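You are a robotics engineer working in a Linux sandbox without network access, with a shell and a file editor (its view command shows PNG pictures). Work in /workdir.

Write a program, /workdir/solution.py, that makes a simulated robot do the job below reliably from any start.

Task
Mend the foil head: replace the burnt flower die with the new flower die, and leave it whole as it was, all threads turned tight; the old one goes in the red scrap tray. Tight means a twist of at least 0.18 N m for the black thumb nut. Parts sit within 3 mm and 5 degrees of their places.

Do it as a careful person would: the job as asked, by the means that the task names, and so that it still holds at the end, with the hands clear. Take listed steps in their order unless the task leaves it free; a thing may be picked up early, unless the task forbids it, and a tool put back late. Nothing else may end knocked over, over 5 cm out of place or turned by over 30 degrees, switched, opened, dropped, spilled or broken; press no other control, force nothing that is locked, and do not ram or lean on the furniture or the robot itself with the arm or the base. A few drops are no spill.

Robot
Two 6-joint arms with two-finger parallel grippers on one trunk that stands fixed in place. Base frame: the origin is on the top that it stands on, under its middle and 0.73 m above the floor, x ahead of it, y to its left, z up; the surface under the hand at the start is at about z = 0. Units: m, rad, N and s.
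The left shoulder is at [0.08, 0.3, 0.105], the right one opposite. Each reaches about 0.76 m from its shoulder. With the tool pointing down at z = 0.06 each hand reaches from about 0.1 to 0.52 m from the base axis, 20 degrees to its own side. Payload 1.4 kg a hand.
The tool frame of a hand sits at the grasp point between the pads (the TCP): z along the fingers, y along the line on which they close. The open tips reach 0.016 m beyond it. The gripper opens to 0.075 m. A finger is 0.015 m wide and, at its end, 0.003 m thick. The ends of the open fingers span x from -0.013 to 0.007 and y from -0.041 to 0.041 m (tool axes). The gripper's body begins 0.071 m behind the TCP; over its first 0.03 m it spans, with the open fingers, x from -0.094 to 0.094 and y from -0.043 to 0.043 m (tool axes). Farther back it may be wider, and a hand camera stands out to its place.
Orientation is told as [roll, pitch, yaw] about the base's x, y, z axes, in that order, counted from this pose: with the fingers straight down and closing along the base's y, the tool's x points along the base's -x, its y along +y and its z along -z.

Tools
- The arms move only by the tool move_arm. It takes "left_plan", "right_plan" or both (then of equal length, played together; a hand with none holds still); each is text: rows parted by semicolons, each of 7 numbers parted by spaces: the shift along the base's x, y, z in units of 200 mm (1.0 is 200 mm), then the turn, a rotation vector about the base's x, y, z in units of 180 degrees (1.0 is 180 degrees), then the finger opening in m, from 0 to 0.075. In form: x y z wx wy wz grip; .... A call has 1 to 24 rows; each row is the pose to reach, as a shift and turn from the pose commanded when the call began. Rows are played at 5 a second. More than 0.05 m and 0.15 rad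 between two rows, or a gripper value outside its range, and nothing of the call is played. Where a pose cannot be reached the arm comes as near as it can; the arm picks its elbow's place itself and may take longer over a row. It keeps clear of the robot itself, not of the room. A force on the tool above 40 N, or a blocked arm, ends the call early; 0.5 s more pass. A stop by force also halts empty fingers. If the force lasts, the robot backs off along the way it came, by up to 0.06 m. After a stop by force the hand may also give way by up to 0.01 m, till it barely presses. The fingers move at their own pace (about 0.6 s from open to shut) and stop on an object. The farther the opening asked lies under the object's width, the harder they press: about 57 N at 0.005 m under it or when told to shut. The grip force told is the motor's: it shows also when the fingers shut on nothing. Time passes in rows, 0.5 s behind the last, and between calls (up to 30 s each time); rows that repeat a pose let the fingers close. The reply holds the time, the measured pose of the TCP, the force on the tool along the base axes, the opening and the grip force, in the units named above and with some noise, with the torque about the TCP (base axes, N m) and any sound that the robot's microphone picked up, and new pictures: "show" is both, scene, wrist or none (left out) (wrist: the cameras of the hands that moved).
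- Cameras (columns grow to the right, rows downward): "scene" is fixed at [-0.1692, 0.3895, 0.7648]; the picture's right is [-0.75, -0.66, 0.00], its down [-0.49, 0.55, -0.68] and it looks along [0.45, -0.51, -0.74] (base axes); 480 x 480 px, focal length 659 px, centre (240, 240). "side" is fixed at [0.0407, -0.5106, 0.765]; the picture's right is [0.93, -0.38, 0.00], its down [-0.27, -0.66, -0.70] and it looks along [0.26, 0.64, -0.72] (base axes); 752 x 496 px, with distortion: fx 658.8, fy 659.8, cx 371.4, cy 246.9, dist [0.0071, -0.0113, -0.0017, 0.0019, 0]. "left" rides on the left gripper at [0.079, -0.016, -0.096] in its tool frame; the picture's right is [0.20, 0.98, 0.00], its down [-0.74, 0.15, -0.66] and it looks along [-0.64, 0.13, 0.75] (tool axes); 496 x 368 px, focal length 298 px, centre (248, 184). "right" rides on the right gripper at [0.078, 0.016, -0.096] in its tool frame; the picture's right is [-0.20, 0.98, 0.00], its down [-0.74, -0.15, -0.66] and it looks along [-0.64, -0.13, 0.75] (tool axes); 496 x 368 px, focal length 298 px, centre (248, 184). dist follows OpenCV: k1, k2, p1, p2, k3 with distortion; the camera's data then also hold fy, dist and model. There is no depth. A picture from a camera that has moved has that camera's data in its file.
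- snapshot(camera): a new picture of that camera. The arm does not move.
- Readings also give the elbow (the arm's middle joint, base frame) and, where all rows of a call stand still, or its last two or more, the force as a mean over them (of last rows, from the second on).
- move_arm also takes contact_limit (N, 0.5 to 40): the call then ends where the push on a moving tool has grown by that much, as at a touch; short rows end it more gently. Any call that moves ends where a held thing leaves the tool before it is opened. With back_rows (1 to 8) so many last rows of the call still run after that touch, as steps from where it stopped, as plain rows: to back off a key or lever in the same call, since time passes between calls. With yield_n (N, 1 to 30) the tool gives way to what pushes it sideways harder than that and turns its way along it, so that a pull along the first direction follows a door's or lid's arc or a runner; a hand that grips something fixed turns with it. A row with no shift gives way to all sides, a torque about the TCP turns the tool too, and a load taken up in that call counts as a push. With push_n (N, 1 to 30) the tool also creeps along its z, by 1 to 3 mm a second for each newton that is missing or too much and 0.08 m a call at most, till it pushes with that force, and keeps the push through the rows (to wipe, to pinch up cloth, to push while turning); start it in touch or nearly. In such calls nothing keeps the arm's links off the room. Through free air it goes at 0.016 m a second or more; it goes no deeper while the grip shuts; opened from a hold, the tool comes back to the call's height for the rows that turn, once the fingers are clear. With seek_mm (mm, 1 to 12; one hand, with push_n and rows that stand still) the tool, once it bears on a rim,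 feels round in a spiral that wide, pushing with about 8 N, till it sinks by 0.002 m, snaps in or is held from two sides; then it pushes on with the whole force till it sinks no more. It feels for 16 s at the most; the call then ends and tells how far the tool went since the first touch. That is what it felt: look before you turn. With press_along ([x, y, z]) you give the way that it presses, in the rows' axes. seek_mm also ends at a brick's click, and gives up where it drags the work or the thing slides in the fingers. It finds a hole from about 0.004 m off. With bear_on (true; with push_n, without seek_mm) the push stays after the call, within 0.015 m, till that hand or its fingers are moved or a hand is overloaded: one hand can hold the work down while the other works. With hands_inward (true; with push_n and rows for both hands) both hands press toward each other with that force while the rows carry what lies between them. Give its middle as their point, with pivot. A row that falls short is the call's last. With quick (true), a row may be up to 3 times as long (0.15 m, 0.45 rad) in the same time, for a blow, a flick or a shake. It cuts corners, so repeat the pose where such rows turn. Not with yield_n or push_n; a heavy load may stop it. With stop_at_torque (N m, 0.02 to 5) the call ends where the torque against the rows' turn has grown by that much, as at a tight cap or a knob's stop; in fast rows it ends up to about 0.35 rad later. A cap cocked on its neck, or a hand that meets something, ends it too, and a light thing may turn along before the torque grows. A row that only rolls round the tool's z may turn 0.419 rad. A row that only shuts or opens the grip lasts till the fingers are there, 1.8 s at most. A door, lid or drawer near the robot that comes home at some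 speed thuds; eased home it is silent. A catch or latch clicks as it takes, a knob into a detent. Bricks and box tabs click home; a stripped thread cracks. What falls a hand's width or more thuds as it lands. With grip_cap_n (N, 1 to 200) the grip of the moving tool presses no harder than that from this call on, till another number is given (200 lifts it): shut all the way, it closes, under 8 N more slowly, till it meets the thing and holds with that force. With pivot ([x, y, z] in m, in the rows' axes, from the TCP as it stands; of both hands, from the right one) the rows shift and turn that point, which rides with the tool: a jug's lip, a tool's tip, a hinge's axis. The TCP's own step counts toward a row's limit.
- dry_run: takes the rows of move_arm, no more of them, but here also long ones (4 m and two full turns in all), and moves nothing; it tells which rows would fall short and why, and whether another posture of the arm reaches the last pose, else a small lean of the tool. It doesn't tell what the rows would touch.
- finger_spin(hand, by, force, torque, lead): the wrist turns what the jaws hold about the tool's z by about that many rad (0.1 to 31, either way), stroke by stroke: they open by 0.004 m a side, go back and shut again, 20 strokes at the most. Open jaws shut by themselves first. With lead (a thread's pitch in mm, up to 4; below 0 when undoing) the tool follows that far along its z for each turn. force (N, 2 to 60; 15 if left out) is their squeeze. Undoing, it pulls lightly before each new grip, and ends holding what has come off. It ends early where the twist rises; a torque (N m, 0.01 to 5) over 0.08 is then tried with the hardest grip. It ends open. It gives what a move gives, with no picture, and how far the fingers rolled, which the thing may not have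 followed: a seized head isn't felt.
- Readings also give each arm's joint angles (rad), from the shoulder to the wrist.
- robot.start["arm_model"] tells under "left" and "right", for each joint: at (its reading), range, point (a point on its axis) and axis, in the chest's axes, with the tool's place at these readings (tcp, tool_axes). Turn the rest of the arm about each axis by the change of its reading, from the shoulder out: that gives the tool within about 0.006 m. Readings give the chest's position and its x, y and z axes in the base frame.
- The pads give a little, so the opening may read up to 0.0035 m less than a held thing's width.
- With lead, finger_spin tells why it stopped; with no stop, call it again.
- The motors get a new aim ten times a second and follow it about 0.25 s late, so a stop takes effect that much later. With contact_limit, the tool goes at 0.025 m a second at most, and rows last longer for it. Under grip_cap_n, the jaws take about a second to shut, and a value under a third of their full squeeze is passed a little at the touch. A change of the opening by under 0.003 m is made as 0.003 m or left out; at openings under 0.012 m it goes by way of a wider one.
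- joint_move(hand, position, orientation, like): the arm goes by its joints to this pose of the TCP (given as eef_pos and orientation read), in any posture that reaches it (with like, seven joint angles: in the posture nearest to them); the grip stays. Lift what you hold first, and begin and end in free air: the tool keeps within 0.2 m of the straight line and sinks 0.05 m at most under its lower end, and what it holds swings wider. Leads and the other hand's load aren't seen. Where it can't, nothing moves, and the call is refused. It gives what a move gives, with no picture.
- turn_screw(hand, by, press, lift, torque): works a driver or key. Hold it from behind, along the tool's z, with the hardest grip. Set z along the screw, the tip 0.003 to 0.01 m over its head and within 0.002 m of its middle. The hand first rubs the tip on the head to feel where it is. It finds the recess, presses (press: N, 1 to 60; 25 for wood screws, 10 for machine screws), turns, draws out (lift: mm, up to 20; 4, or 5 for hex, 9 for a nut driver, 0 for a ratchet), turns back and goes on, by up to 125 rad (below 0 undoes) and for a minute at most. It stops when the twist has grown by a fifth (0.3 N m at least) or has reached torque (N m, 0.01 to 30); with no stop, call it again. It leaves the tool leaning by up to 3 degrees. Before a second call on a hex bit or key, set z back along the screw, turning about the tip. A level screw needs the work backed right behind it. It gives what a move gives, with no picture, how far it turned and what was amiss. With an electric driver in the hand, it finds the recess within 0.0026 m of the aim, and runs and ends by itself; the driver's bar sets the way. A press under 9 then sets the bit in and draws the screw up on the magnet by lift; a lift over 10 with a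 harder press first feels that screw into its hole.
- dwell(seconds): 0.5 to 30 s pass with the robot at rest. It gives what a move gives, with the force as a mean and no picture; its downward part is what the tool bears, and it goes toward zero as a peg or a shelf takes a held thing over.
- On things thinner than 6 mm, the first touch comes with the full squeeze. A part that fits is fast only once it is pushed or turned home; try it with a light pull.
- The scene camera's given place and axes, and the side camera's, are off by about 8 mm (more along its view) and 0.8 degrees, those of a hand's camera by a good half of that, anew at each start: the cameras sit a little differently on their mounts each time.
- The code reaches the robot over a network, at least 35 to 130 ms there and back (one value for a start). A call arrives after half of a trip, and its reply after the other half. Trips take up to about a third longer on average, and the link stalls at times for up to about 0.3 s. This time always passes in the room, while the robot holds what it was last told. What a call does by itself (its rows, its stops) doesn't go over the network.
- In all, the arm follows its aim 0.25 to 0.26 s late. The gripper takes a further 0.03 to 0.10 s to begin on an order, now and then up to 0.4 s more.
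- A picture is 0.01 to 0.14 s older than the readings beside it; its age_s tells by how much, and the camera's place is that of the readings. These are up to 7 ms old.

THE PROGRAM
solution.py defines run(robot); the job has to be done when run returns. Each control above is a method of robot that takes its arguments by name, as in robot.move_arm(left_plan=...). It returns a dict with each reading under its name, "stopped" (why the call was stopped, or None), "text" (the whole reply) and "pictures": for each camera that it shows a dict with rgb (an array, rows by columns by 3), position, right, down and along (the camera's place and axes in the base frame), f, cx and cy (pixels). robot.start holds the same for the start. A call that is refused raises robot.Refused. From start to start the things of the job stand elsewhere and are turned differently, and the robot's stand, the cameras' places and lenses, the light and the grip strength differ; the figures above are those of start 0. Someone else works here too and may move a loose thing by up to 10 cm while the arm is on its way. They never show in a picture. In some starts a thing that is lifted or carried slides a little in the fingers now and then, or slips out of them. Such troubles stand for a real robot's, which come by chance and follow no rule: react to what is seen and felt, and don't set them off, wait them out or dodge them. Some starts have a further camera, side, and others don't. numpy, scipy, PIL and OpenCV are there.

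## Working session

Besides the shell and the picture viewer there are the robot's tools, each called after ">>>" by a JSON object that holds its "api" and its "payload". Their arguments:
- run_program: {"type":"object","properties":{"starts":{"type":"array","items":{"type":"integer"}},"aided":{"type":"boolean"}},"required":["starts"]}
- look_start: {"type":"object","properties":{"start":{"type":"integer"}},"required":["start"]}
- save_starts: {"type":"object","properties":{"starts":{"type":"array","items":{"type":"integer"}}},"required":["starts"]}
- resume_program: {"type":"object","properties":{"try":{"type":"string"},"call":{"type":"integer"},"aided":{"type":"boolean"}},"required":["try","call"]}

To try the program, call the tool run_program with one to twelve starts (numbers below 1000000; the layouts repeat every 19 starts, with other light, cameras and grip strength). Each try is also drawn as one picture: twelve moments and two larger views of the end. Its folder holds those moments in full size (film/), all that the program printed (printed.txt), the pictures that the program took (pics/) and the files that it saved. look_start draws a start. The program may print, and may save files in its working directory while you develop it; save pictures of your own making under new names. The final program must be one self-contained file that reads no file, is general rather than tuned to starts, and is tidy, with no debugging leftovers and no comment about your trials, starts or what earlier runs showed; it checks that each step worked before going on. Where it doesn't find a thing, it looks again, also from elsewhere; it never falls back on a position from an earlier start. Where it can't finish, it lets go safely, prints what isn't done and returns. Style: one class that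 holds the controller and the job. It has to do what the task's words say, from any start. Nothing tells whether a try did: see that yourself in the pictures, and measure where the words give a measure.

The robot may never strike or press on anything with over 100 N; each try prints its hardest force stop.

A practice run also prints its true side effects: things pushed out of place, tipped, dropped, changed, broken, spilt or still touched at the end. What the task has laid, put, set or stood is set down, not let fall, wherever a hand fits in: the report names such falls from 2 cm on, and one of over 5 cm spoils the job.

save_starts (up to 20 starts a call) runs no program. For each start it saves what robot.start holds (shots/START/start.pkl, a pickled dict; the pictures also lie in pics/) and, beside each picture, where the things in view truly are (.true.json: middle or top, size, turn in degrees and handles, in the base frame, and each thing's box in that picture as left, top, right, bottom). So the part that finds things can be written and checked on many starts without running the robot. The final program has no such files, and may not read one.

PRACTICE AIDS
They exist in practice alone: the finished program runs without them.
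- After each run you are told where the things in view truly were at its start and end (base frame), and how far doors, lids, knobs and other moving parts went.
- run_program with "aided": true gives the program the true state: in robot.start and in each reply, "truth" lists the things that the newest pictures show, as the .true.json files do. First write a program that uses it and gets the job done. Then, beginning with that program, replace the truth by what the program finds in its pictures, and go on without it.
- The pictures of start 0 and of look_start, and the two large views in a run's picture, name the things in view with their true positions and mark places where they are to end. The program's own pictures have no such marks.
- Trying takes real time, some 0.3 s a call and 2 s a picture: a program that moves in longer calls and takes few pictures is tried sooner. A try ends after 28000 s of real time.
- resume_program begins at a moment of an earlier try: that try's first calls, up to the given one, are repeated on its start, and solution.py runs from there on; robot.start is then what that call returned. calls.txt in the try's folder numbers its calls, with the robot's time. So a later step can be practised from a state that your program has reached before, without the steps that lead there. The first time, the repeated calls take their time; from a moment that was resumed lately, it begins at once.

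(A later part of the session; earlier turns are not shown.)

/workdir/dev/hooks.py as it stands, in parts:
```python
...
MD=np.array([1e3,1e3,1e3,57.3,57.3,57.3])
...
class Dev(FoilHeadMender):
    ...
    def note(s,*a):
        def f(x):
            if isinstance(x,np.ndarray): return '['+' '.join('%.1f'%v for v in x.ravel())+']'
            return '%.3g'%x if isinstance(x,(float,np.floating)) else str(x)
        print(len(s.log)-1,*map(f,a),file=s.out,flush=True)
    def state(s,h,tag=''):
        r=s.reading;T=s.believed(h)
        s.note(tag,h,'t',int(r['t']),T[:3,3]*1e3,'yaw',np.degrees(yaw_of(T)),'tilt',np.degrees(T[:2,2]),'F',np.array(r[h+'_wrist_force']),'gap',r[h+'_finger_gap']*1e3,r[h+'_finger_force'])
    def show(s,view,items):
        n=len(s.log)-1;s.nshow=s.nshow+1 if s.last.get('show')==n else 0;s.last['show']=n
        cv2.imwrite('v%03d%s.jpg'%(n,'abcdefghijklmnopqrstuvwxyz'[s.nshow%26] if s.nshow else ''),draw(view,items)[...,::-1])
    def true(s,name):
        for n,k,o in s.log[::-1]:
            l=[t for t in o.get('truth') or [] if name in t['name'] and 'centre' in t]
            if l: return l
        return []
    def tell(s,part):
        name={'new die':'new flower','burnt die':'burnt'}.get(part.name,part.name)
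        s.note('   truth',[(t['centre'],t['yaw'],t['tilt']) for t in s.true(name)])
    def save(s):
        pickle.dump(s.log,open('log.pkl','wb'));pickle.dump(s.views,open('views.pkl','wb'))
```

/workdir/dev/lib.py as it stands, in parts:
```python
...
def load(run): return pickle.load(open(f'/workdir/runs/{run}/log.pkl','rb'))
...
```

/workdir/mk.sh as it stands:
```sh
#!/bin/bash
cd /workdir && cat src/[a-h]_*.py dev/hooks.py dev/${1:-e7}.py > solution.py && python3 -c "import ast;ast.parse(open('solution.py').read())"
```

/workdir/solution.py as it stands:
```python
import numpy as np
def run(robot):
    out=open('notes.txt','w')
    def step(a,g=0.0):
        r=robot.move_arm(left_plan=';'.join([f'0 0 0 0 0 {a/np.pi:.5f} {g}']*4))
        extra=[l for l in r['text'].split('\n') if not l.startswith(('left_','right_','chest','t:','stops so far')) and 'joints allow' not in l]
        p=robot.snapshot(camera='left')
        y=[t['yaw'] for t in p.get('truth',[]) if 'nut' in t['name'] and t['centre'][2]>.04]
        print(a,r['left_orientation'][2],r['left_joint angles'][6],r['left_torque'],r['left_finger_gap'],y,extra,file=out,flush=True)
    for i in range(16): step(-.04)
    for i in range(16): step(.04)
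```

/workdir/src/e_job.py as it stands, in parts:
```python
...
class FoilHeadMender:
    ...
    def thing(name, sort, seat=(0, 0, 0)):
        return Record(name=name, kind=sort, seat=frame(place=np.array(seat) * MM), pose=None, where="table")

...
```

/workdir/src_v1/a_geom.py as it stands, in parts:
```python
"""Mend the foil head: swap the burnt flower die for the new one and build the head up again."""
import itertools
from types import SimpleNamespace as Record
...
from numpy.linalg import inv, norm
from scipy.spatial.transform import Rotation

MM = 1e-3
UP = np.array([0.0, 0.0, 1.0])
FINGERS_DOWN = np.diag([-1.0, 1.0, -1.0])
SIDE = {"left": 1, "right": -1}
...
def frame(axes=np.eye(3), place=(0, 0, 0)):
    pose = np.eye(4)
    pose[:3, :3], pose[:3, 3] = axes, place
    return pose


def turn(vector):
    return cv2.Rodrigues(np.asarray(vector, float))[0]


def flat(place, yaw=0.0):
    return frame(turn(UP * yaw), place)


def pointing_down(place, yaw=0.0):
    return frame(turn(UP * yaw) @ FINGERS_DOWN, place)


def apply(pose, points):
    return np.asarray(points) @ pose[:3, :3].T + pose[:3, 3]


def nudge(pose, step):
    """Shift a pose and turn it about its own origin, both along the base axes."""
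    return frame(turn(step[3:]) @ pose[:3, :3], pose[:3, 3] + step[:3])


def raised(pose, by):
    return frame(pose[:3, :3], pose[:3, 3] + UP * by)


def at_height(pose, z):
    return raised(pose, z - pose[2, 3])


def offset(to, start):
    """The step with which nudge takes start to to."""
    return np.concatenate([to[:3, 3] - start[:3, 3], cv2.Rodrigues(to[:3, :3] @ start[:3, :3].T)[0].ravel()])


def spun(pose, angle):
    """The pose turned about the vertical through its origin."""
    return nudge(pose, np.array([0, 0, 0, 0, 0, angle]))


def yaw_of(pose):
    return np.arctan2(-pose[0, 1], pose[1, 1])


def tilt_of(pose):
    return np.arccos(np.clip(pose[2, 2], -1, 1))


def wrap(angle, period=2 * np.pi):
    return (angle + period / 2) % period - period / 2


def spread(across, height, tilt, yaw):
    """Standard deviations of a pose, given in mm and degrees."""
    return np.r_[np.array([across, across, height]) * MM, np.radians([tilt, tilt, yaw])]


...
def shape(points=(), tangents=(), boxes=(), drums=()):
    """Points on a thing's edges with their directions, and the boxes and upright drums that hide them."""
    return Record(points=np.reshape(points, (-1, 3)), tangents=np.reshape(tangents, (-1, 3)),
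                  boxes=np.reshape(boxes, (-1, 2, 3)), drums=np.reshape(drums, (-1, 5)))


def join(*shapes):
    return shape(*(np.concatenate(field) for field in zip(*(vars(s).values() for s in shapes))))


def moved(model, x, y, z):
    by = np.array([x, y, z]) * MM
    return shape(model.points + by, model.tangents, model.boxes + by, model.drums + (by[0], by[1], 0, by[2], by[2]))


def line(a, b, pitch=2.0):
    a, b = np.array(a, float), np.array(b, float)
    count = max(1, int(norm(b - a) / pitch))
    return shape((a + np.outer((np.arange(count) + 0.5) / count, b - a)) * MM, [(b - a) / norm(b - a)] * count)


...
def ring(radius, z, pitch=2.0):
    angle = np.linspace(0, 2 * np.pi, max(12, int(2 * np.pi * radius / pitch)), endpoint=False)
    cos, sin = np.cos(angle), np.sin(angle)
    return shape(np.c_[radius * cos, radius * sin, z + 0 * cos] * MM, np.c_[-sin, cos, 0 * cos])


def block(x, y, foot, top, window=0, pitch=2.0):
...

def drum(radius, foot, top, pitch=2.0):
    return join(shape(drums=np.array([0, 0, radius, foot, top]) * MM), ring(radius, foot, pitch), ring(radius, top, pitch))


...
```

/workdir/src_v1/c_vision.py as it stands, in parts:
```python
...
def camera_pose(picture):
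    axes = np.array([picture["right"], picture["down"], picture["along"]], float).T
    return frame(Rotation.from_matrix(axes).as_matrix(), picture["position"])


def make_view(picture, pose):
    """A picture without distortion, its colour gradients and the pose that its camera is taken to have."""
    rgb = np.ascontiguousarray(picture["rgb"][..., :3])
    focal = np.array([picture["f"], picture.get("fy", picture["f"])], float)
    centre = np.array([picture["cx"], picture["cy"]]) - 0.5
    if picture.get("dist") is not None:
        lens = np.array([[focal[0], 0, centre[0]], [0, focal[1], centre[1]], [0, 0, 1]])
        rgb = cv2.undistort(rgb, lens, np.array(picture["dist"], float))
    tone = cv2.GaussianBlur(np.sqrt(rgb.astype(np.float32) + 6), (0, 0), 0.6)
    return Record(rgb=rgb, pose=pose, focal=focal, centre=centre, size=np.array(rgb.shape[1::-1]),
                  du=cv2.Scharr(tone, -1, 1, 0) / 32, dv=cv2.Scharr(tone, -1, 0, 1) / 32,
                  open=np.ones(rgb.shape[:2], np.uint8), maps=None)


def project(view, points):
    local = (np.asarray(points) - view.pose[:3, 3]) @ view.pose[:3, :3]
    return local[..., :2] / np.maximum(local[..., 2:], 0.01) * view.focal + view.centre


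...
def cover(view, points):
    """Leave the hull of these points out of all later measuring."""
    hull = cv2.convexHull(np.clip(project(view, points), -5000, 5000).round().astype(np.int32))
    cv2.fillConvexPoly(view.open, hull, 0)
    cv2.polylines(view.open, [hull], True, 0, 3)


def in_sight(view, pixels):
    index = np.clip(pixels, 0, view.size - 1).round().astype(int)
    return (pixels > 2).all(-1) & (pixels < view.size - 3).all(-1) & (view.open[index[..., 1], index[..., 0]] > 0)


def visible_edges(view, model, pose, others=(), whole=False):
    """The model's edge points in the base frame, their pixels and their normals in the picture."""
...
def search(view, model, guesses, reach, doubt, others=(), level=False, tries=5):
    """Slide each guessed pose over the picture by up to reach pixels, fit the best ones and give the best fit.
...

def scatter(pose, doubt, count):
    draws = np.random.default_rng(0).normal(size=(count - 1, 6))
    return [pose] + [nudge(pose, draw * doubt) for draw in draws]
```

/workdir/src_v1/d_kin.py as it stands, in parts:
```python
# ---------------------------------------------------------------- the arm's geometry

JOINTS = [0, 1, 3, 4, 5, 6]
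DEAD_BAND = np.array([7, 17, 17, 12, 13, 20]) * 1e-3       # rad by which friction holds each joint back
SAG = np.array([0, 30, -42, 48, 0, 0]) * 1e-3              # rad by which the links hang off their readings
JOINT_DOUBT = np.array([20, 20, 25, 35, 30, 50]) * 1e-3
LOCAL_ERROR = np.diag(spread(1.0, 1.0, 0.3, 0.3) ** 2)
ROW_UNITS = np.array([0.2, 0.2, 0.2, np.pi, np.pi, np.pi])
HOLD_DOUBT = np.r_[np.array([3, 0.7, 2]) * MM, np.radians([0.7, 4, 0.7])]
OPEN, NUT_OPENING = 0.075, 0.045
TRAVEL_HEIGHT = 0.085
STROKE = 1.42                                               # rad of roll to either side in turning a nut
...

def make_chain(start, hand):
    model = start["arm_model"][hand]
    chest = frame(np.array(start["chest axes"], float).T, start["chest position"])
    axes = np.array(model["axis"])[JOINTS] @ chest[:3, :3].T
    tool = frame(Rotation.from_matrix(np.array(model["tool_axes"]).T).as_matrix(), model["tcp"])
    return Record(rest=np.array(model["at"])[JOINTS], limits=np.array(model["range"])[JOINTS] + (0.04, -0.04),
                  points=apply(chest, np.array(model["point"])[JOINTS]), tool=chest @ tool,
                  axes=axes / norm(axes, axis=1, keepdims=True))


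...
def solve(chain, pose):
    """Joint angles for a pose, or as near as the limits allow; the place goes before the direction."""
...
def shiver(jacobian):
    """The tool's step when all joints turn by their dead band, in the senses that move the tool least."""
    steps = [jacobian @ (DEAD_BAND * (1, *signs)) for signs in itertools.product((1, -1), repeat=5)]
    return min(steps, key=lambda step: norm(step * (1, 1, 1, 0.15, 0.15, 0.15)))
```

```bash
cd /workdir && python3 - <<'E'
s=open('src/a_geom.py').read()
s=s.replace('''def drum(radius, foot, top, pitch=2.0):
    return join(shape(drums=np.array([0, 0, radius, foot, top]) * MM), ring(radius, foot, pitch), ring(radius, top, pitch))
''','''def drum(radius, foot, top):
    return join(shape(drums=np.array([0, 0, radius, foot, top]) * MM), ring(radius, foot))
''')
s=s.replace('''def spread(''','''def apart(a, b):
    """The level distance between two poses."""
    return norm(a[:2, 3] - b[:2, 3])


def spread(''')
open('src/a_geom.py','w').write(s)
E
cat > src/b_models.py <<'E'


def pair(model, x):
    return join(moved(model, x, 0, 0), moved(model, -x, 0, 0))


def flower(z):
    """The die's relief: eight petals round a dot."""
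    angle = np.linspace(0, 2 * np.pi, 12, endpoint=False)
    points = np.c_[8.7 + 4.9 * np.cos(angle), 2.4 * np.sin(angle), z + 0 * angle]
    tangents = np.c_[-4.9 * np.sin(angle), 2.4 * np.cos(angle), 0 * angle]
    turns = [turn(UP * i * np.pi / 4).T for i in range(8)]
    return join(*(shape(points @ axes * MM, tangents / norm(tangents, axis=1, keepdims=True) @ axes) for axes in turns))


def basin(x, y, top):
    """A tray with thin walls; its round corners are left out."""
    edges = [line(a, b, 3) for inset, z in ((0, 0), (0, top), (3.3, 4)) for side in (1, -1)
             for a, b in (((9 - x, side * (y - inset), z), (x - 9, side * (y - inset), z)),
                          ((side * (x - inset), 9 - y, z), (side * (x - inset), y - 9, z)))]
    x, y, top = x - 0.2, y - 0.2, top - 0.2
    walls = [[(-x, -y, 0.1), (x, y, 3.8)], [(-x, -y, 1), (x, 3 - y, top)], [(-x, y - 3, 1), (x, y, top)],
             [(-x, -y, 1), (3 - x, y, top)], [(x - 3, -y, 1), (x, y, top)]]
    return join(shape(boxes=np.array(walls) * MM), *edges)


def kind(model, half, height, turns=2, **sizes):
    """A thing's model, its size, its turns of symmetry and points all over its foot and top.

    A part is held by its width at its waist, with the TCP at the height grip, and its weight makes the arm sag."""
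    x, y, z = np.meshgrid(*(np.linspace(-size, size, int(size / 9) + 2) for size in half), (0, height))
    return Record(model=model, half=np.array(half) * MM, height=height * MM, turns=turns,
                  hull=np.c_[x.ravel(), y.ravel(), z.ravel()] * MM, **{name: size * MM for name, size in sizes.items()})


STUD_X, STUD_TOP, THREAD_START, PITCH, POCKET_TOP = 64, 60.5 * MM, 52 * MM, 1.25 * MM, 24 * MM
BASE = kind(join(block(105, 36, -0.4, 4.2, pitch=3), block(84, 28, 5, 24, window=22.6, pitch=3),
                 shape(boxes=np.array([(-23, -23, 4), (23, 23, 15.8)]) * MM),
                 pair(join(drum(4, 24, 60), ring(4, 60)), STUD_X),
                 pair(moved(ring(4, 5), 0, 26.5, 0), 96), pair(moved(ring(4, 5), 0, -26.5, 0), 96)), (84, 30), 55)
FRAME = kind(join(block(82, 29, 0, 10, window=17.6, pitch=3), pair(ring(5.6, 10), STUD_X)),
             (82, 29), 10, waist=5, grip=18, width=58, sag=4)
GUIDE = kind(join(block(78, 26, 0, 10, window=21.1, pitch=3), pair(ring(5.6, 10), STUD_X),
                  pair(pair(line((0, -22, 11), (0, 22, 11), 3), 2), 29)),
             (78, 26), 12, waist=5, grip=19, width=52, sag=4)
NUT = kind(join(drum(12.85, 10, 21), drum(7, 0, 10), ring(12, 22, 1.5), ring(4.6, 22)),
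           (12, 12), 22, turns=12, waist=16, grip=24.5, width=25, sag=0.5)
DIE = kind(join(block(21, 21, 0, 8), block(16, 16, 8, 31.3), flower(31.8)),
           (21, 21), 32, turns=4, waist=20, grip=30, width=32, sag=5.5)
TRAY = kind(basin(60, 50, 30), (60, 50), 30)


def fingers(gap, eye):
    """The contour of the two fingers in the tool frame, as the hand's camera sees it."""
    edges = []
    for side in (1, -1):
        tip, far_tip, back, bend, knee, far_root = np.array(
            [(5.7, -0.19, 16.06), (-6.53, -0.26, 15), (6.27, 2.61, 16.93), (6.4, 7.57, -10.94),
             (6.38, 24.62, -51.89), (-63.03, 2.87, -48.52)]) * (1, side, 1) + (0, side * gap / MM / 2, 0)
        pieces = [(back, bend, 0.02, 0.88, 2), (bend, knee, 0.1, 0.87, 2), (tip, back, 0.15, 0.85, 0.6)]
        if eye[1] * side < gap / 2 - 0.004:
            pieces += [(far_tip, far_root, 0.02, 0.76, 3), (tip, far_tip, 0.1, 0.9, 1.8)]
        edges += [line(a + (b - a) * start, a + (b - a) * end, pitch) for a, b, start, end, pitch in pieces]
    return join(*edges)


def gripper_hulls(gap):
    """Convex pieces, in the tool frame, that cover the gripper in its own camera's picture."""
    end = [(7.5, -1, 17.5), (-8, -1, 16.5), (7.5, 3.8, 18), (-8, 3.8, 16.5)]
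    bend = [(7.5, -1, -10), (-32, -1, -10), (7.5, 8.5, -10), (-32, 8.5, -10)]
    root = [(9, 0, -70), (-82, 0, -68), (8, 26, -50), (-50, 26, -50), (8, 26, -70)]
    body = [(x, y, z) for x, z in ((9, -57), (20, -72), (-70, -62)) for y in (90, -90)]
    return [(np.array(piece) * MM + (0, gap / 2, 0)) * (1, side, 1)
            for piece in (end + bend, bend + root) for side in (1, -1)] + [np.array(body) * MM]


def gripper_points(gap):
    """Points all over the gripper, in the tool frame."""
    hulls = gripper_hulls(gap) + [np.array([(x, y, -71) for x in (94, -94) for y in (43, -43)]) * MM]
    return np.vstack([(hull[:, None] + hull)[np.triu_indices(len(hull))] / 2 for hull in hulls])


def heights(sort, pose, points, margin):
    """The height of a thing under these points, grown sideways by margin."""
    if tilt_of(pose) > 0.15:
        hull = apply(pose, sort.hull)
        near = norm(points[..., None, :2] - hull[:, :2], axis=-1) < margin + 0.012
        return (near * hull[:, 2]).max(-1)
    local = apply(inv(flat(pose[:3, 3], yaw_of(pose))), points)[..., :2]
    height = np.zeros(points.shape[:-1])
    for low, high in sort.model.boxes:
        inside = ((local > low[:2] - margin) & (local < high[:2] + margin)).all(-1)
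        height = np.maximum(height, (pose[2, 3] + high[2]) * inside)
    for x, y, radius, _, top in sort.model.drums:
        height = np.maximum(height, (pose[2, 3] + top) * (norm(local - (x, y), axis=-1) < radius + margin))
    return height


E
python3 - <<'E'
s=open('/workdir/src/c_vision.py').read()
s=s.replace("open=np.ones(rgb.shape[:2], np.uint8), maps=None)","open=np.ones(rgb.shape[:2], np.uint8), maps=None, colours=None, hand=None, held=[])")
i=s.index("def scatter(")
s=s[:i]+'''def scatter(pose, doubt, count, seed=0):
    draws = np.random.default_rng(seed).normal(size=(count - 1, 6))
    return [pose] + [nudge(pose, draw * doubt) for draw in draws]


def polish(view, model, found, doubt, others=()):
    """Get a fit out of a false match with neighbouring edges by starting it again from nearby."""
    for seed in range(4):
        guesses = scatter(found.pose, np.minimum(spread(4, 5, 2.5, 1.5), doubt), 30, seed)
        other = search(view, model, guesses, 10, doubt, others, tries=6)
        if other.match < found.match + 0.01:
            break
        found = other
    return found


# ---------------------------------------------------------------- colours, and the table from above

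CELL = 0.004
TABLE = np.dstack([*np.mgrid[-10:150, -165:165] * CELL, np.zeros((160, 330))])


def ramp(value, start, end):
    return np.clip((value - start) / (end - start), 0, 1)


def from_above(view, picture, z=0.0, unseen=0.0):
    """The picture as it lies on the cells of the table, raised to z."""
    pixels = project(view, TABLE + UP * z)
    seen = in_sight(view, pixels) & (norm(TABLE - view.pose[:3, 3], axis=-1) < 2.1 * view.pose[2, 3])
    return np.where(seen, cv2.remap(picture, pixels.astype(np.float32), None, cv2.INTER_LINEAR), unseen)


def cell_of(points):
    index = np.clip(((points - TABLE[0, 0]) / CELL)[..., :2].round().astype(int), 0, np.array(TABLE.shape[:2]) - 1)
    return index[..., 0], index[..., 1]


def colours(view):
    """How much each pixel looks like the wooden table or, set against it, grey, dark, gold or red (0 to 1)."""
    if view.colours is None:
        red, green, blue = cv2.split(np.log(cv2.GaussianBlur(view.rgb.astype(np.float32), (0, 0), 1.2) + 6))
        tint = np.dstack([red - blue, red + blue - 2 * green, green])
        sample = from_above(view, np.ascontiguousarray(tint[..., 0]), unseen=9)
        near = (sample < 0.75) & (TABLE[..., 0] < 0.4)
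        sample = np.c_[tuple(from_above(view, np.ascontiguousarray(layer))[near] for layer in cv2.split(tint))]
        wood = np.array([np.percentile(sample[:, 0], 70), 0, 0]) if len(sample) else np.zeros(3)
        for _ in range(6):
            alike = sample[(abs(sample[:, :2] - wood[:2]) < (0.1, 0.2)).all(1)]
            wood = np.median(alike, axis=0) if len(alike) else wood
        warmth, hue, light = cv2.split((tint - wood).astype(np.float32))
        view.colours = {"wood": ramp(abs(warmth - 0.03), 0.2, 0.14) * ramp(abs(hue), 0.22, 0.15),
                        "grey": ramp(warmth, -0.1, -0.22), "dark": ramp(light, -0.35, -0.75),
                        "gold": ramp(hue, -0.12, -0.3) * ramp(warmth, 0.05, 0.25),
                        "red": ramp(hue, 0.3, 0.5) * ramp(warmth, 0.1, 0.3)}
    return view.colours


def patches(view, thing, level, wanted, count=4):
    """Upright poses, among the wanted cells, at which the picture shows a patch of the thing's colour and size."""
    sort, poses = thing.kind, []
    size = int(norm(sort.half) / CELL) + 6
    x, y = np.mgrid[-size:size + 1, -size:size + 1] * CELL
    yaws = np.arange(0, 2 * np.pi / sort.turns, 0.1)
    for colour in thing.colours:
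        picture, scores = from_above(view, colours(view)[colour], level + 0.6 * sort.height, 0.15), []
        for cos, sin in zip(np.cos(yaws), np.sin(yaws)):
            beyond = np.maximum(abs(x * cos + y * sin) - sort.half[0], abs(y * cos - x * sin) - sort.half[1])
            inside, around = beyond < 0, (beyond > 0.006) & (beyond < 0.018)
            scores.append(cv2.filter2D(picture, -1, inside / inside.sum() - 0.8 * around / around.sum()))
        best = np.max(scores, axis=0) * wanted
        for _ in range(count):
            cell = np.unravel_index(best.argmax(), best.shape)
            if best[cell] > 0.12:
                poses.append(flat(TABLE[cell] + UP * level, yaws[np.argmax([score[cell] for score in scores])]))
                best[norm(TABLE - TABLE[cell], axis=-1) < 0.015 + sort.half[1]] = 0
    return poses


def graded(view, thing, model, found):
    """Score a fit by its edges, by its colour and by how much of the thing is in sight."""
    pixels = project(view, apply(found.pose, thing.kind.hull * (0.75, 0.75, 0.6) + UP * 0.3 * thing.kind.height))
    u, v = pixels[in_sight(view, pixels)].round().astype(int).T
    colour = max(colours(view)[name][v, u].sum() for name in thing.colours) / max(len(u), 1)
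    in_view = found.count / max(len(visible_edges(view, model, found.pose, whole=True)[0]), 1)
    found.score, found.view = found.match * min(1, colour / 0.35) * min(1, in_view / 0.4), view
    return found


def best_of(fits):
    return max(fits, key=lambda found: found.score, default=Record(score=0.0))


def toppled(sort, pose):
    """The poses in which a small part may lie where it would stand at this pose."""
    poses = []
    for tilt, yaw in itertools.product((np.pi / 2 + 0.2 * (sort is DIE), np.pi), np.arange(0, 2 * np.pi, 0.2)):
        axes = turn(UP * yaw) @ turn((0, tilt, 0))
        place = pose[:3, 3] - axes[:, 2] * (1, 1, 0) * sort.waist - UP * (sort.model.points @ axes[2]).min()
        poses.append(frame(axes, place))
    return poses


def detect(view, thing, model, wanted, level=0.0, fallen=False):
    """The best fit of a thing that stands, or has fallen over, on one of the wanted cells."""
    fits = []
    for pose in patches(view, thing, level, wanted):
        reach = int(0.016 * view.focal[0] / norm(pose[:3, 3] - view.pose[:3, 3])) // 2 * 2
        guesses = toppled(thing.kind, pose) if fallen else [spun(pose, i * 0.003 / thing.kind.half[0]) for i in range(-5, 6)]
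        doubt = spread(10, 5, 6 if fallen else 2, 6)
        fits.append(graded(view, thing, model, search(view, model, guesses, reach, doubt, view.held, level=True)))
    return best_of(fits)


'''
open('/workdir/src/c_vision.py','w').write(s)
E
cat > dev/det.py <<'E'
exec(open('/workdir/dev/lib.py').read())
import json,time
HEAD=join(BASE.model,moved(DIE.model,0,0,16),moved(FRAME.model,0,0,24),moved(GUIDE.model,0,0,34),pair(moved(NUT.model,0,0,44),64))
TH={'guide':(Record(kind=BASE,colours=('grey',)),HEAD),'tray':(Record(kind=TRAY,colours=('red',)),TRAY.model),'new flower':(Record(kind=DIE,colours=('gold',)),DIE.model)}
def truth(n):
    T={}
    for f in glob.glob(f'/workdir/shots/{n}/pics/*.true.json'):
        j=json.load(open(f));j=j if isinstance(j,list) else [x for v in j.values() if isinstance(v,list) for x in v]
        for t in j:
            for k in TH:
                if k in t['name'] and 'centre' in t: T[k]=t
    return T
if __name__=='__main__':
  W=(TABLE[...,0]<.5)&(abs(TABLE[...,1])<.55)
  for n in range(19):
    s=pickle.load(open(f'/workdir/shots/{n}/start.pkl','rb'));T=truth(n);out=[];t0=time.time()
    for cam in ('scene','side'):
        p=s['pictures'][cam];v=make_view(p,camera_pose(p))
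        for k,(th,M) in TH.items():
            f=detect(v,th,M,W)
            if f.score==0 or k not in T: out.append('      -       ');continue
            out.append('%.2f %4.0f %4.0f'%(f.score,norm(f.pose[:2,3]-T[k]['centre'][:2])*1e3,np.degrees(wrap(yaw_of(f.pose)-np.radians(T[k]['yaw']),2*np.pi/th.kind.turns))))
    print('%2d'%n,'|'.join(out),'%.1f'%(time.time()-t0))
E
python3 dev/det.py
```

```text
 0 0.72   10   -0|0.33   85  -81|0.66   11    0|0.56    1   -0|0.81   19   -1|      -        4.4
 1 0.66    1   -0|0.76    1    0|0.68    1   -2|0.73    3    0|0.85    6   -0|0.50    7    1 4.4
 2 0.68    9    0|0.79    8    1|0.69   12    2|0.64    9    0|0.88    8    0|0.46    9    5 4.3
 3 0.60   20   -0|0.14   60  -89|0.56   17   -0|0.66    3   -0|0.91    4    0|0.59    3   -1 4.1
 4 0.67   36    1|0.64   48    4|0.58   29    1|0.64   13    0|      -       |0.50    7    1 4.0
 5 0.65    7    1|0.75    6    1|0.49   10   -2|0.60   15   -0|0.70   16    3|0.46   13   -1 4.3
 6 0.67   17   -1|0.46   15   89|0.45    6   -3|0.61    8    0|0.84   10    0|0.54   11    1 4.1
 7 0.67   14   -0|0.56   22   82|0.56   14   -2|0.66    8   -0|0.77    7    2|0.44    7    1 4.2
 8 0.24  249  -88|0.78   20   -1|0.72   23   -1|0.57    4   -1|0.82    8    1|0.54   10    1 4.3
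 9 0.64   17    0|0.84   15   -0|0.60   10    1|0.67    7   -0|0.85   12   -0|0.49   12   -4 4.2
10 0.78   15    1|0.85   23    1|0.33   11   -3|0.62    5   -0|0.76    9    3|0.51    8   -2 4.2
11 0.64   15   -0|0.87   14    1|0.65   19   -0|0.64    4   -0|0.71   12    0|0.51    3    1 4.1
12 0.17  375   81|0.87   15    0|0.55   23    2|0.68   15    0|0.65   18    2|0.64   16    1 4.3
13 0.75   22    0|0.86   32   -1|0.73   24    1|0.64    5    0|0.78    5    2|0.51    6    0 4.2
14 0.73    4    0|0.78    4   -0|0.64    8    0|0.75    7   -0|0.83    7   -0|0.42    7    0 4.2
15 0.65   29    0|0.39   58   85|0.50   24   -1|0.64   18   -0|0.87   17   -1|0.49   14    0 4.4
16 0.74   13    0|0.80   17    0|0.30   11    0|0.61    3    0|0.88    1    1|0.44    2    0 4.4
17 0.59   21   -0|0.47   18   -1|0.59    8    2|0.66   16   -0|0.78   14   -0|0.50   15    3 4.5
18 0.74   13    0|0.80   10    1|0.59   24   -0|0.63    8    1|0.74   10    1|0.44    8   -1 4.3
```

```bash
cd /workdir && python3 - <<'E'
s=open('src/d_kin.py').read()
i=s.index("JOINTS = ");j=s.index("def make_chain")
s='''# ---------------------------------------------------------------- the arm's geometry

JOINTS = [0, 1, 3, 4, 5, 6]
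DEAD_BAND = np.array([7, 17, 17, 12, 13, 20]) * 1e-3       # rad by which friction holds each joint back
SAG = np.array([0, 30, -42, 48, 0, 0]) * 1e-3              # rad by which the links hang off their readings
JOINT_DOUBT = np.array([20, 20, 25, 35, 30, 50]) * 1e-3
LOCAL_ERROR = np.diag(spread(1.0, 1.0, 0.3, 0.3) ** 2)
ROW_UNITS = np.array([0.2, 0.2, 0.2, np.pi, np.pi, np.pi])


'''+s[j:]
open('src/d_kin.py','w').write(s.rstrip()+"\n\n\n")
E
cat > src/e_job.py <<'E'
# ---------------------------------------------------------------- the controller and the job

OPEN, NUT_OPENING = 0.075, 0.045
REACH, MOST_ROLL, MOST_LEAN = 0.42, 1.95, 0.6               # m from the shoulder; rad of the tool
TRAVEL_HEIGHT, LOOK_HEIGHT = 0.085, 0.15
HOLD_DOUBT = np.r_[np.array([3, 0.7, 2]) * MM, np.radians([0.7, 4, 0.7])]
STROKE = 1.42                                               # rad of roll to either side in turning a nut
TWIST_AIM, TWIST_LEAST = 0.33, 0.23                         # N m; the job asks for 0.18
TRIES = 7


class FoilHeadMender:
    """Drives the two arms, keeps track of where things are, and does the job step by step.

    The readings differ from the hands' true poses by some millimetres and degrees. Each arm therefore learns its
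    own error from what its camera sees, and all poses here are true ("believed") ones unless named command or read.
    A step that goes wrong raises RuntimeError and is then taken up again from wherever its part has got to.
    """

    def __init__(self, robot):
        self.robot, self.reading = robot, robot.start
        self.fixed_cameras = [name for name in robot.start["pictures"] if name not in SIDE]
        self.arms = {hand: Record(chain=make_chain(robot.start, hand), command=self.read_pose(hand), grip=OPEN,
                                  trim=np.zeros(6), bare_trim=np.zeros(6), rests=0, mount=None, nominal=None,
                                  sightings=[], fitted=None, held=None, hold=None) for hand in SIDE}
        self.head = self.thing("foil head", BASE, ["grey"])
        self.tray = self.thing("scrap tray", TRAY, ["red"])
        self.new_die = self.thing("new die", DIE, ["gold"], (0, 0, 16))
        self.old_die = self.thing("burnt die", DIE, ["dark", "gold"], (0, 0, 16))
        self.frame = self.thing("die frame", FRAME, ["grey", "dark"], (0, 0, 24))
        self.guide = self.thing("foil guide", GUIDE, ["grey"], (0, 0, 34))
        self.nuts = [self.thing("thumb nut", NUT, ["grey", "dark"], (x, 0, 44)) for x in (-STUD_X, STUD_X)]
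        self.stack = [self.old_die, self.frame, self.guide, *self.nuts]
        self.parts = [self.new_die, *self.stack]
        self.leeway = None

    @staticmethod
    def thing(name, sort, its_colours, seat=(0, 0, 0)):
        """A thing is "loose", on the "head", in a "hand", in the "tray" or "lost"; spot is the place kept for it."""
        return Record(name=name, kind=sort, colours=its_colours, seat=frame(place=np.array(seat) * MM),
                      pose=None, where="lost", spot=None, gripped=None)

    # ---- readings

    def call(self, control, **arguments):
        try:
            reply = getattr(self.robot, control)(**arguments)
        except self.robot.Refused as refusal:
            raise RuntimeError(f"the robot refused {control}: {refusal}") from refusal
        if "left_eef_pos" in reply:
            self.reading = reply
        return reply

    def read_pose(self, hand):
        axes = Rotation.from_euler("xyz", self.reading[hand + "_orientation"]).as_matrix() @ FINGERS_DOWN
        return frame(axes, self.reading[hand + "_eef_pos"])

    def gap(self, hand):
        return self.reading[hand + "_finger_gap"]

    # ---- each arm's error, as a Gaussian process over its poses

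    def error_terms(self, hand, read):
        jacobian = solve(self.arms[hand].chain, read).jacobian
        mount = np.kron(np.diag([0.001, 0.005]), read[:3, :3])
        basis = np.hstack([jacobian * JOINT_DOUBT, mount, np.eye(6)[:, :3] * (0.012, 0.012, 0.002)])
        return Record(mean=jacobian @ SAG, basis=basis, place=np.r_[read[:3, 3], 0.057 * read[:3, :3].ravel()] / 0.07)

    def error(self, hand, read):
        here, fitted = self.error_terms(hand, read), self.arms[hand].fitted
        if fitted is None:
            return here.mean
        closeness = np.exp(-0.5 * norm(fitted.places - here.place, axis=1) ** 2)
        return here.mean + here.basis @ fitted.gains + LOCAL_ERROR @ (closeness @ fitted.weights)

    def learn(self, view, found, true, doubt):
        """A thing that is known to be at true, within doubt, was found elsewhere: the difference is the arm's."""
        arm, seen = self.arms[view.hand], self.error_terms(view.hand, view.read)
        lever = np.eye(6)
        lever[:3, 3:] = np.cross(np.eye(3), found.pose[:3, 3] - view.tool[:3, 3])
        unsure = 4 * inv(found.information + np.diag(spread(20, 20, 5, 5) ** -2)) + np.diag(doubt ** 2)
        seen.doubt = lever @ unsure @ lever.T + np.diag(spread(0.5, 0.4, 0.15, 0.15) ** 2)
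        seen.miss = offset(true @ inv(found.pose) @ view.tool, view.read) - seen.mean
        arm.sightings = arm.sightings[-79:] + [seen]
        basis, places = np.vstack([s.basis for s in arm.sightings]), np.array([s.place for s in arm.sightings])
        closeness = np.exp(-0.5 * norm(places[:, None] - places, axis=-1) ** 2)
        table = basis @ basis.T + np.kron(closeness, LOCAL_ERROR) + block_diag(*(s.doubt for s in arm.sightings))
        weights = np.linalg.solve(table, np.concatenate([s.miss for s in arm.sightings]))
        arm.fitted = Record(places=places, gains=basis.T @ weights, weights=weights.reshape(-1, 6))

    def believed(self, hand, read=None):
        read = self.read_pose(hand) if read is None else read
        return nudge(read, self.error(hand, read))

    def command_for(self, hand, pose):
        """The command that takes the hand to a pose, leaning where the joints end, with the arm's posture there."""
        command = nudge(pose, -self.error(hand, nudge(pose, -self.error(hand, pose))))
        posture = solve(self.arms[hand].chain, command)
        return (command if posture.lean < 0.002 and posture.short < 0.5 * MM else posture.tool), posture

    # ---- moving

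    def plan(self, hand, commands):
        arm = self.arms[hand]
        rows = [np.r_[offset(command, arm.command) / ROW_UNITS, arm.grip] for command in commands]
        return {hand + "_plan": ";".join(" ".join(f"{value:.5f}" for value in row) for row in rows)}

    def play(self, hand, commands, **options):
        """Play commanded poses as rows; False if the robot ended them early."""
        arm = self.arms[hand]
        rows = [arm.command]
        for command in commands:
            start, step = rows[-1], offset(command, rows[-1])
            count = int(max(norm(step[:3]) / 0.048, norm(step[3:]) / 0.147)) + 1
            rows += [nudge(start, step * (i + 1) / count) for i in range(count)]
        for first in range(1, len(rows), 24):
            batch = rows[first:first + 24]
            reply = self.call("move_arm", **self.plan(hand, batch), **options)
            early = bool(reply["stopped"]) or "out of reach" in reply["text"]
            arm.command = nudge(self.read_pose(hand), -arm.trim) if early else batch[-1]
            if arm.held and self.gap(hand) < min(0.6 * arm.held.kind.width, arm.held.kind.width - 6 * MM):
                raise RuntimeError(f"the {self.part_with(hand, 'lost').name} slipped out of the fingers")
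            if early:
                return False
        return True

    def follow(self, hand, poses, **options):
        """Go through the poses, each joint commanded ahead by what friction holds it back."""
        joints, lead, commands = solve(self.arms[hand].chain, self.read_pose(hand)).joints, 0, []
        for pose in poses:
            command, posture = self.command_for(hand, pose)
            lead = np.clip(lead + 5 * (posture.joints - joints), -DEAD_BAND, DEAD_BAND)
            joints = posture.joints
            commands.append(nudge(command, posture.jacobian @ lead))
        return self.play(hand, commands + [commands[-1], command], **options)

    def shoulder(self, hand):
        return self.arms[hand].chain.points[0, :2]

    def radius(self, hand, pose):
        return norm(pose[:2, 3] - self.shoulder(hand))

    def bearing(self, hand, pose):
        return np.arctan2(*(pose[:2, 3] - self.shoulder(hand))[::-1])

    def roll_of(self, hand, pose):
        return wrap(yaw_of(pose) - self.bearing(hand, pose))

    def track(self, hand, start, end, pace=0.025):
        """Poses from start to end that keep off the shoulder and turn the way round that the wrist can."""
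        yaw = self.bearing(hand, end) + self.roll_of(hand, end) - self.bearing(hand, start) - self.roll_of(hand, start)
        rest = offset(spun(end, -yaw), start)
        count = int(max(norm(rest[:3]) / pace, (abs(yaw) + norm(rest[3:])) / 0.135)) + 1
        poses = [spun(nudge(start, rest * share), yaw * share) for share in np.arange(1, count + 1) / count]
        least = min(self.radius(hand, start), self.radius(hand, end), 0.2)
        for pose in poses:
            pose[:2, 3] += (pose[:2, 3] - self.shoulder(hand)) * max(0, least / self.radius(hand, pose) - 1)
        return poses

    def move(self, hand, pose, pace=0.012):
        return self.follow(hand, self.track(hand, self.believed(hand), pose, pace))

    def shake(self, hand, poses, first=1.1, last=1.1):
        """Go through the poses while all joints swing by about their dead band, which takes the friction out."""
        commands, step = [], shiver(self.command_for(hand, poses[0])[1].jacobian)
        for i, (pose, size) in enumerate(zip(poses, np.linspace(first, last, len(poses)))):
            command = self.command_for(hand, pose)[0]
            commands += [nudge(command, step * size * (-1) ** i)] * 2
        return self.play(hand, commands + [command])

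    def settle(self, hand, pose, within=1.2 * MM):
        """Come to rest at a pose in free air. Where the hand then rests shows how far its load pulls it off."""
        arm = self.arms[hand]
        for _ in range(4):
            if not self.shake(hand, [pose] * 11, 1.9, 0.4):
                raise RuntimeError(f"the {hand} hand was stopped")
            miss = offset(self.read_pose(hand), arm.command)
            arm.rests += 1
            self.retrim(hand, np.clip(arm.trim - miss / min(arm.rests, 3), -spread(8, 14, 2, 2), spread(8, 14, 2, 2)))
            self.note("settle", hand, miss * MD)
            if norm(miss * (1, 1, 0.7, 0.05, 0.05, 0.06)) < within:
                return

    def retrim(self, hand, trim):
        """Set the step by which the robot's own command is kept off ours, to make up for the arm's sag."""
        arm = self.arms[hand]
        arm.command, arm.trim = nudge(arm.command, arm.trim - trim), trim

    def set_grip(self, hand, opening):
        arm = self.arms[hand]
        if arm.grip != opening:
            arm.grip = opening
            self.play(hand, [arm.command] * 2)

    # ---- keeping clear of things

    def ground(self, points, margin, skip=None):
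        """The height of the known things under these points, each grown sideways by margin."""
        height = np.zeros(points.shape[:-1])
        for thing in (self.head, self.tray, *self.parts):
            if thing is not skip and thing.where not in ("hand", "lost"):
                height = np.maximum(height, heights(thing.kind, thing.pose, points, margin))
        return height

    def clearance(self, points, margin, skip=None):
        return (points[:, 2] - self.ground(points, margin, skip)).min()

    def crowding(self, points):
        """How far these points reach in among things that are not the job's; the higher they are, the less."""
        return max(0, (0.02 - self.leeway[cell_of(points)] - 0.5 * points[:, 2]).max())

    def travel(self, hand, goal):
        """Go to a pose over all that is in the way; a held part stays low, so that it would not fall far."""
        arm, start = self.arms[hand], self.believed(hand)
        body = gripper_points(self.gap(hand))
        if arm.held:
            body = np.vstack([body, apply(arm.hold, arm.held.kind.hull)])
        route = [start] + self.track(hand, start, goal, 0.015)
        level = np.array([pose[2, 3] - self.clearance(apply(pose, body), 0.012) + 0.015 for pose in route])
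        if not arm.held and apart(start, goal) > 0.04:
            level = np.maximum(level, TRAVEL_HEIGHT)
        level[1:-1] = np.maximum.reduce([level[:-2], level[1:-1], level[2:]])
        level[[0, -1]] = np.maximum(level[[0, -1]], (start[2, 3], goal[2, 3]))
        level = np.minimum(np.maximum.accumulate(level), np.maximum.accumulate(level[::-1])[::-1])
        if apart(start, goal) < 0.006 and norm(offset(goal, start)[3:]) < 0.12:
            level = np.minimum(level, max(start[2, 3], goal[2, 3]))
        poses = [start]
        for pose, before, z in zip(route + [goal], np.r_[start[2, 3], level], np.r_[level, goal[2, 3]]):
            corner = at_height(pose, before) if z < before else at_height(poses[-1], z)
            for stop in (corner, at_height(pose, z)):
                if abs(stop - poses[-1]).max() > 1e-4:
                    poses += self.track(hand, poses[-1], stop, 0.02)
        self.follow(hand, poses[1:] or [goal])
        self.note("travel", hand, goal[:3, 3] / MM, "top", level.max() / MM, "miss", offset(goal, self.believed(hand)) * MD)
        if norm(offset(goal, self.believed(hand))[:3]) > 0.022:
            raise RuntimeError(f"the {hand} hand did not get to where it was sent")

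    def reaches(self, hand, pose):
        """Whether the arm can come down to this pose, as its geometry and, near its body, the robot itself tell."""
        command, posture = self.command_for(hand, pose)
        if posture.short > MM or posture.lean > 0.06 or abs(self.roll_of(hand, pose)) > MOST_ROLL:
            return False
        if min(self.radius(hand, pose), norm(pose[:2, 3])) > 0.21:
            return True
        above = at_height(command, TRAVEL_HEIGHT)
        way = self.track(hand, at_height(self.read_pose(hand), TRAVEL_HEIGHT), above)[::-5][::-1] + [command]
        text = self.call("dry_run", **self.plan(hand, way))["text"]
        self.note("dry", hand, len(way), text[:160])
        short = re.search(r"fall short: row ([\d, ]+)", text)
        return not short or max(map(int, re.findall(r"\d+", short[1]))) < len(way) - 1

    @staticmethod
    def rest_pose(hand, yaw=0.0):
        return pointing_down((0.25, SIDE[hand] * 0.33, LOOK_HEIGHT), yaw)

    def park(self, hand):
        if norm(offset(self.believed(hand), self.rest_pose(hand)) * (1, 1, 1, 0.1, 0.1, 0.1)) > 0.03:
            self.travel(hand, self.rest_pose(hand))

    def use(self, hand):
        """Get the other arm out of this one's way."""
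        self.park(next(other for other in SIDE if other != hand))
        return hand

    def nearest_hand(self, pose):
        return min(SIDE, key=lambda hand: self.radius(hand, pose))

E
cat > src/f_see.py <<'E'
    # ---- seeing

    def calibrate_camera(self, hand):
        """Find where the hand's camera truly sits from how it sees the fingers."""
        arm = self.arms[hand]
        for yaw in (0, -0.8, 0.8):
            self.move(hand, self.rest_pose(hand, yaw), 0.025)
            picture = self.call("snapshot", camera=hand)["pictures"][hand]
            arm.nominal = inv(self.read_pose(hand)) @ camera_pose(picture)
            model = fingers(self.gap(hand), arm.nominal[:3, 3])
            guesses = scatter(np.eye(4), spread(5, 5, 0, 0), 80)
            found = search(make_view(picture, arm.nominal), model, guesses, 30, spread(5, 5, 0.3, 0.3))
            arm.mount = inv(found.pose) @ arm.nominal
            self.note("mount", hand, found.match, offset(arm.mount, arm.nominal)[:3] / MM)
            if found.match > 0.75:
                return
        raise RuntimeError(f"the {hand} camera does not show its fingers")

    def look(self, camera):
        picture = self.call("snapshot", camera=camera)["pictures"][camera]
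        view = make_view(picture, camera_pose(picture))
        if camera in SIDE:
            arm = self.arms[camera]
            view.hand, view.read = camera, view.pose @ inv(arm.nominal)
            self.place_view(view)
            view.held = [(arm.held.kind.model, view.tool @ arm.hold)] if arm.held else []
            for hull in gripper_hulls(self.gap(camera)):
                cover(view, apply(view.tool, hull))
        return view

    def place_view(self, view):
        view.tool = self.believed(view.hand, view.read)
        view.pose = view.tool @ self.arms[view.hand].mount

    def sweep(self):
        """Pictures of the whole work place, first from the fixed cameras and then from both hands."""
        for hand in SIDE:
            self.park(hand)
        yield from map(self.look, self.fixed_cameras)
        for hand, side in SIDE.items():
            for y, yaw in ((0.33, 1.4), (0.33, 0), (0.33, -1.4), (0.13, -1.55), (0.13, -0.3)):
                self.travel(self.use(hand), pointing_down((0.25, side * y, LOOK_HEIGHT), side * yaw))
                yield self.look(hand)

    def views_round(self, pose):
        """Pictures of a place from the nearest hand, turned to several sides."""
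        hand = self.use(self.nearest_hand(pose))
        for roll in (0, 1.2, -1.2):
            yaw = self.bearing(hand, pose) + roll
            way = pose[:2, 3] - 0.04 * np.array([np.cos(yaw), np.sin(yaw)]) - self.shoulder(hand)
            place = self.shoulder(hand) + way * np.clip(norm(way), 0.21, 0.36) / norm(way)
            self.travel(hand, pointing_down((*place, LOOK_HEIGHT - 0.015), yaw))
            yield self.look(hand)

    def model_of(self, thing, without=None):
        if thing is not self.head:
            return thing.kind.model
        parts = [part for part in self.parts if part.where == "head" and part is not without]
        return join(BASE.model, *(moved(part.kind.model, *(inv(thing.pose) @ part.pose)[:3, 3] / MM) for part in parts))

    def find_things(self):
        """Find the head, the tray and the new die, and where the table is bare."""
        views = list(self.sweep())
        whole = join(BASE.model, *(moved(part.kind.model, *part.seat[:3, 3] / MM) for part in self.stack))
        fits = self.agreeing([detect(view, self.head, whole, self.work_place()) for view in views], self.head)
        self.head.where = "loose"
        for part in self.stack:
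            part.pose, part.where = self.seat_of(part), "head"
        for found in fits:
            if found.view.hand:
                found = polish(found.view, whole, found, spread(20, 20, 5, 5))
                self.note("first", found.view.hand, found.match, found.count)
                if found.match > 0.55 and found.count > 400:
                    self.learn(found.view, found, self.turned_like(self.head.pose, found.pose, 2), spread(1, 1, 0.5, 0.3))
        for view in views:
            if view.hand:
                self.place_view(view)
        for thing in (self.tray, self.new_die):
            self.agreeing([detect(view, thing, thing.kind.model, self.work_place(thing)) for view in views], thing)
            thing.where = "loose"
        wood = [cv2.erode(from_above(view, colours(view)["wood"]), np.ones((5, 5))) for view in views]
        clear = (np.max(wood, axis=0) > 0.5) | (self.ground(TABLE, 0.035) > 0)
        clear = cv2.morphologyEx(clear.astype(np.uint8), cv2.MORPH_CLOSE, np.ones((3, 3)))
        self.leeway = CELL * (distance_transform_edt(clear) - distance_transform_edt(1 - clear))

    def work_place(self, thing=None):
        """The cells within reach of a hand, without those on which other things stand."""
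        within = np.min([norm(TABLE[..., :2] - self.shoulder(hand), axis=-1) for hand in SIDE], axis=0) < REACH + 0.09
        return within & (self.ground(TABLE, 0, thing) < 5 * MM)

    def agreeing(self, fits, thing):
        """Put a thing where the most fits agree, and give these fits."""
        fits = [found for found in fits if found.score > 0.4]
        groups = [[other for other in fits if apart(other.pose, found.pose) < 0.05 and other.score > found.score - 0.2
                   and abs(wrap(yaw_of(other.pose) - yaw_of(found.pose), 2 * np.pi / thing.kind.turns)) < 0.2]
                  for found in fits]
        self.note("found", thing.name, [(f.view.hand, round(f.score, 2), (f.pose[:3, 3] / MM).round().tolist()) for f in fits])
        if not groups:
            raise RuntimeError(f"the {thing.name} is nowhere to be seen")
        group = max(groups, key=lambda members: sum(found.score ** 3 for found in members))
        poses = [self.turned_like(found.pose, group[0].pose, thing.kind.turns) for found in group]
        x, y, *_, yaw = np.median([offset(pose, poses[0]) for pose in poses], axis=0)
        thing.pose = flat((*(poses[0][:2, 3] + (x, y)), 0), yaw_of(poses[0]) + yaw)
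        return group

    @staticmethod
    def turned_like(pose, other, turns):
        """Of the poses that look the same, the one that is nearest to the other."""
        poses = [pose @ flat((0, 0, 0), 2 * np.pi * i / turns) for i in range(turns)]
        return min(poses, key=lambda same: norm(offset(same, other)[3:]))

    def sight_head(self, hand, least=0.5):
        """Correct the arm by a picture of the head; gives that picture, or None if it does not show the head well."""
        view, model, pose = self.look(hand), self.model_of(self.head), self.head.pose
        found = fit(view, model, pose, spread(4, 4, 1.5, 1.5), view.held)
        if found.match < 0.66 and not view.held:
            doubt = spread(20, 20, 5, 5)
            wider = polish(view, model, search(view, model, scatter(pose, spread(0, 7, 2.3, 3), 40), 60, doubt), doubt)
            found = wider if wider.match > found.match + 0.03 else found
        self.note("head", hand, found.match, found.count, offset(pose @ inv(found.pose) @ view.tool, view.tool) * MD)
        self.show(view, [(model, found.pose)] + view.held)
        if found.match < least or found.count < 100:
            return None
        self.learn(view, found, pose, np.zeros(6))
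        view.pose, view.tool = (pose @ inv(found.pose) @ place for place in (view.pose, view.tool))
        return view

    def sight_thing(self, hand, thing):
        """Find a loose thing near where it is thought to be; if it is not there, it counts as lost."""
        view, model, doubt = self.look(hand), thing.kind.model, spread(10, 4, 1.5, 5)
        level = 4 * MM if thing.where == "tray" else 0
        others = view.held + [(TRAY.model, self.tray.pose)] * (thing.where == "tray")
        upright = self.lies_flat(thing.pose, level)
        guesses = scatter(thing.pose, spread(0, 3, 1 if upright else 5, 3), 16)
        found = search(view, model, guesses, 30, doubt if upright else spread(10, 6, 8, 8), others)
        found = graded(view, thing, model, found)
        self.note("part", thing.name, found.match, found.score, found.count, offset(found.pose, thing.pose) * MD)
        self.show(view, [(model, found.pose)])
        if found.score < (0.55 if upright else 0.45):
            thing.where = "lost"
            raise RuntimeError(f"the {thing.name} is not where it was")
        if self.lies_flat(found.pose, level) and thing is not self.tray:
            self.learn(view, found, flat((*found.pose[:2, 3], level), yaw_of(found.pose)), spread(50, 1, 1, 30))
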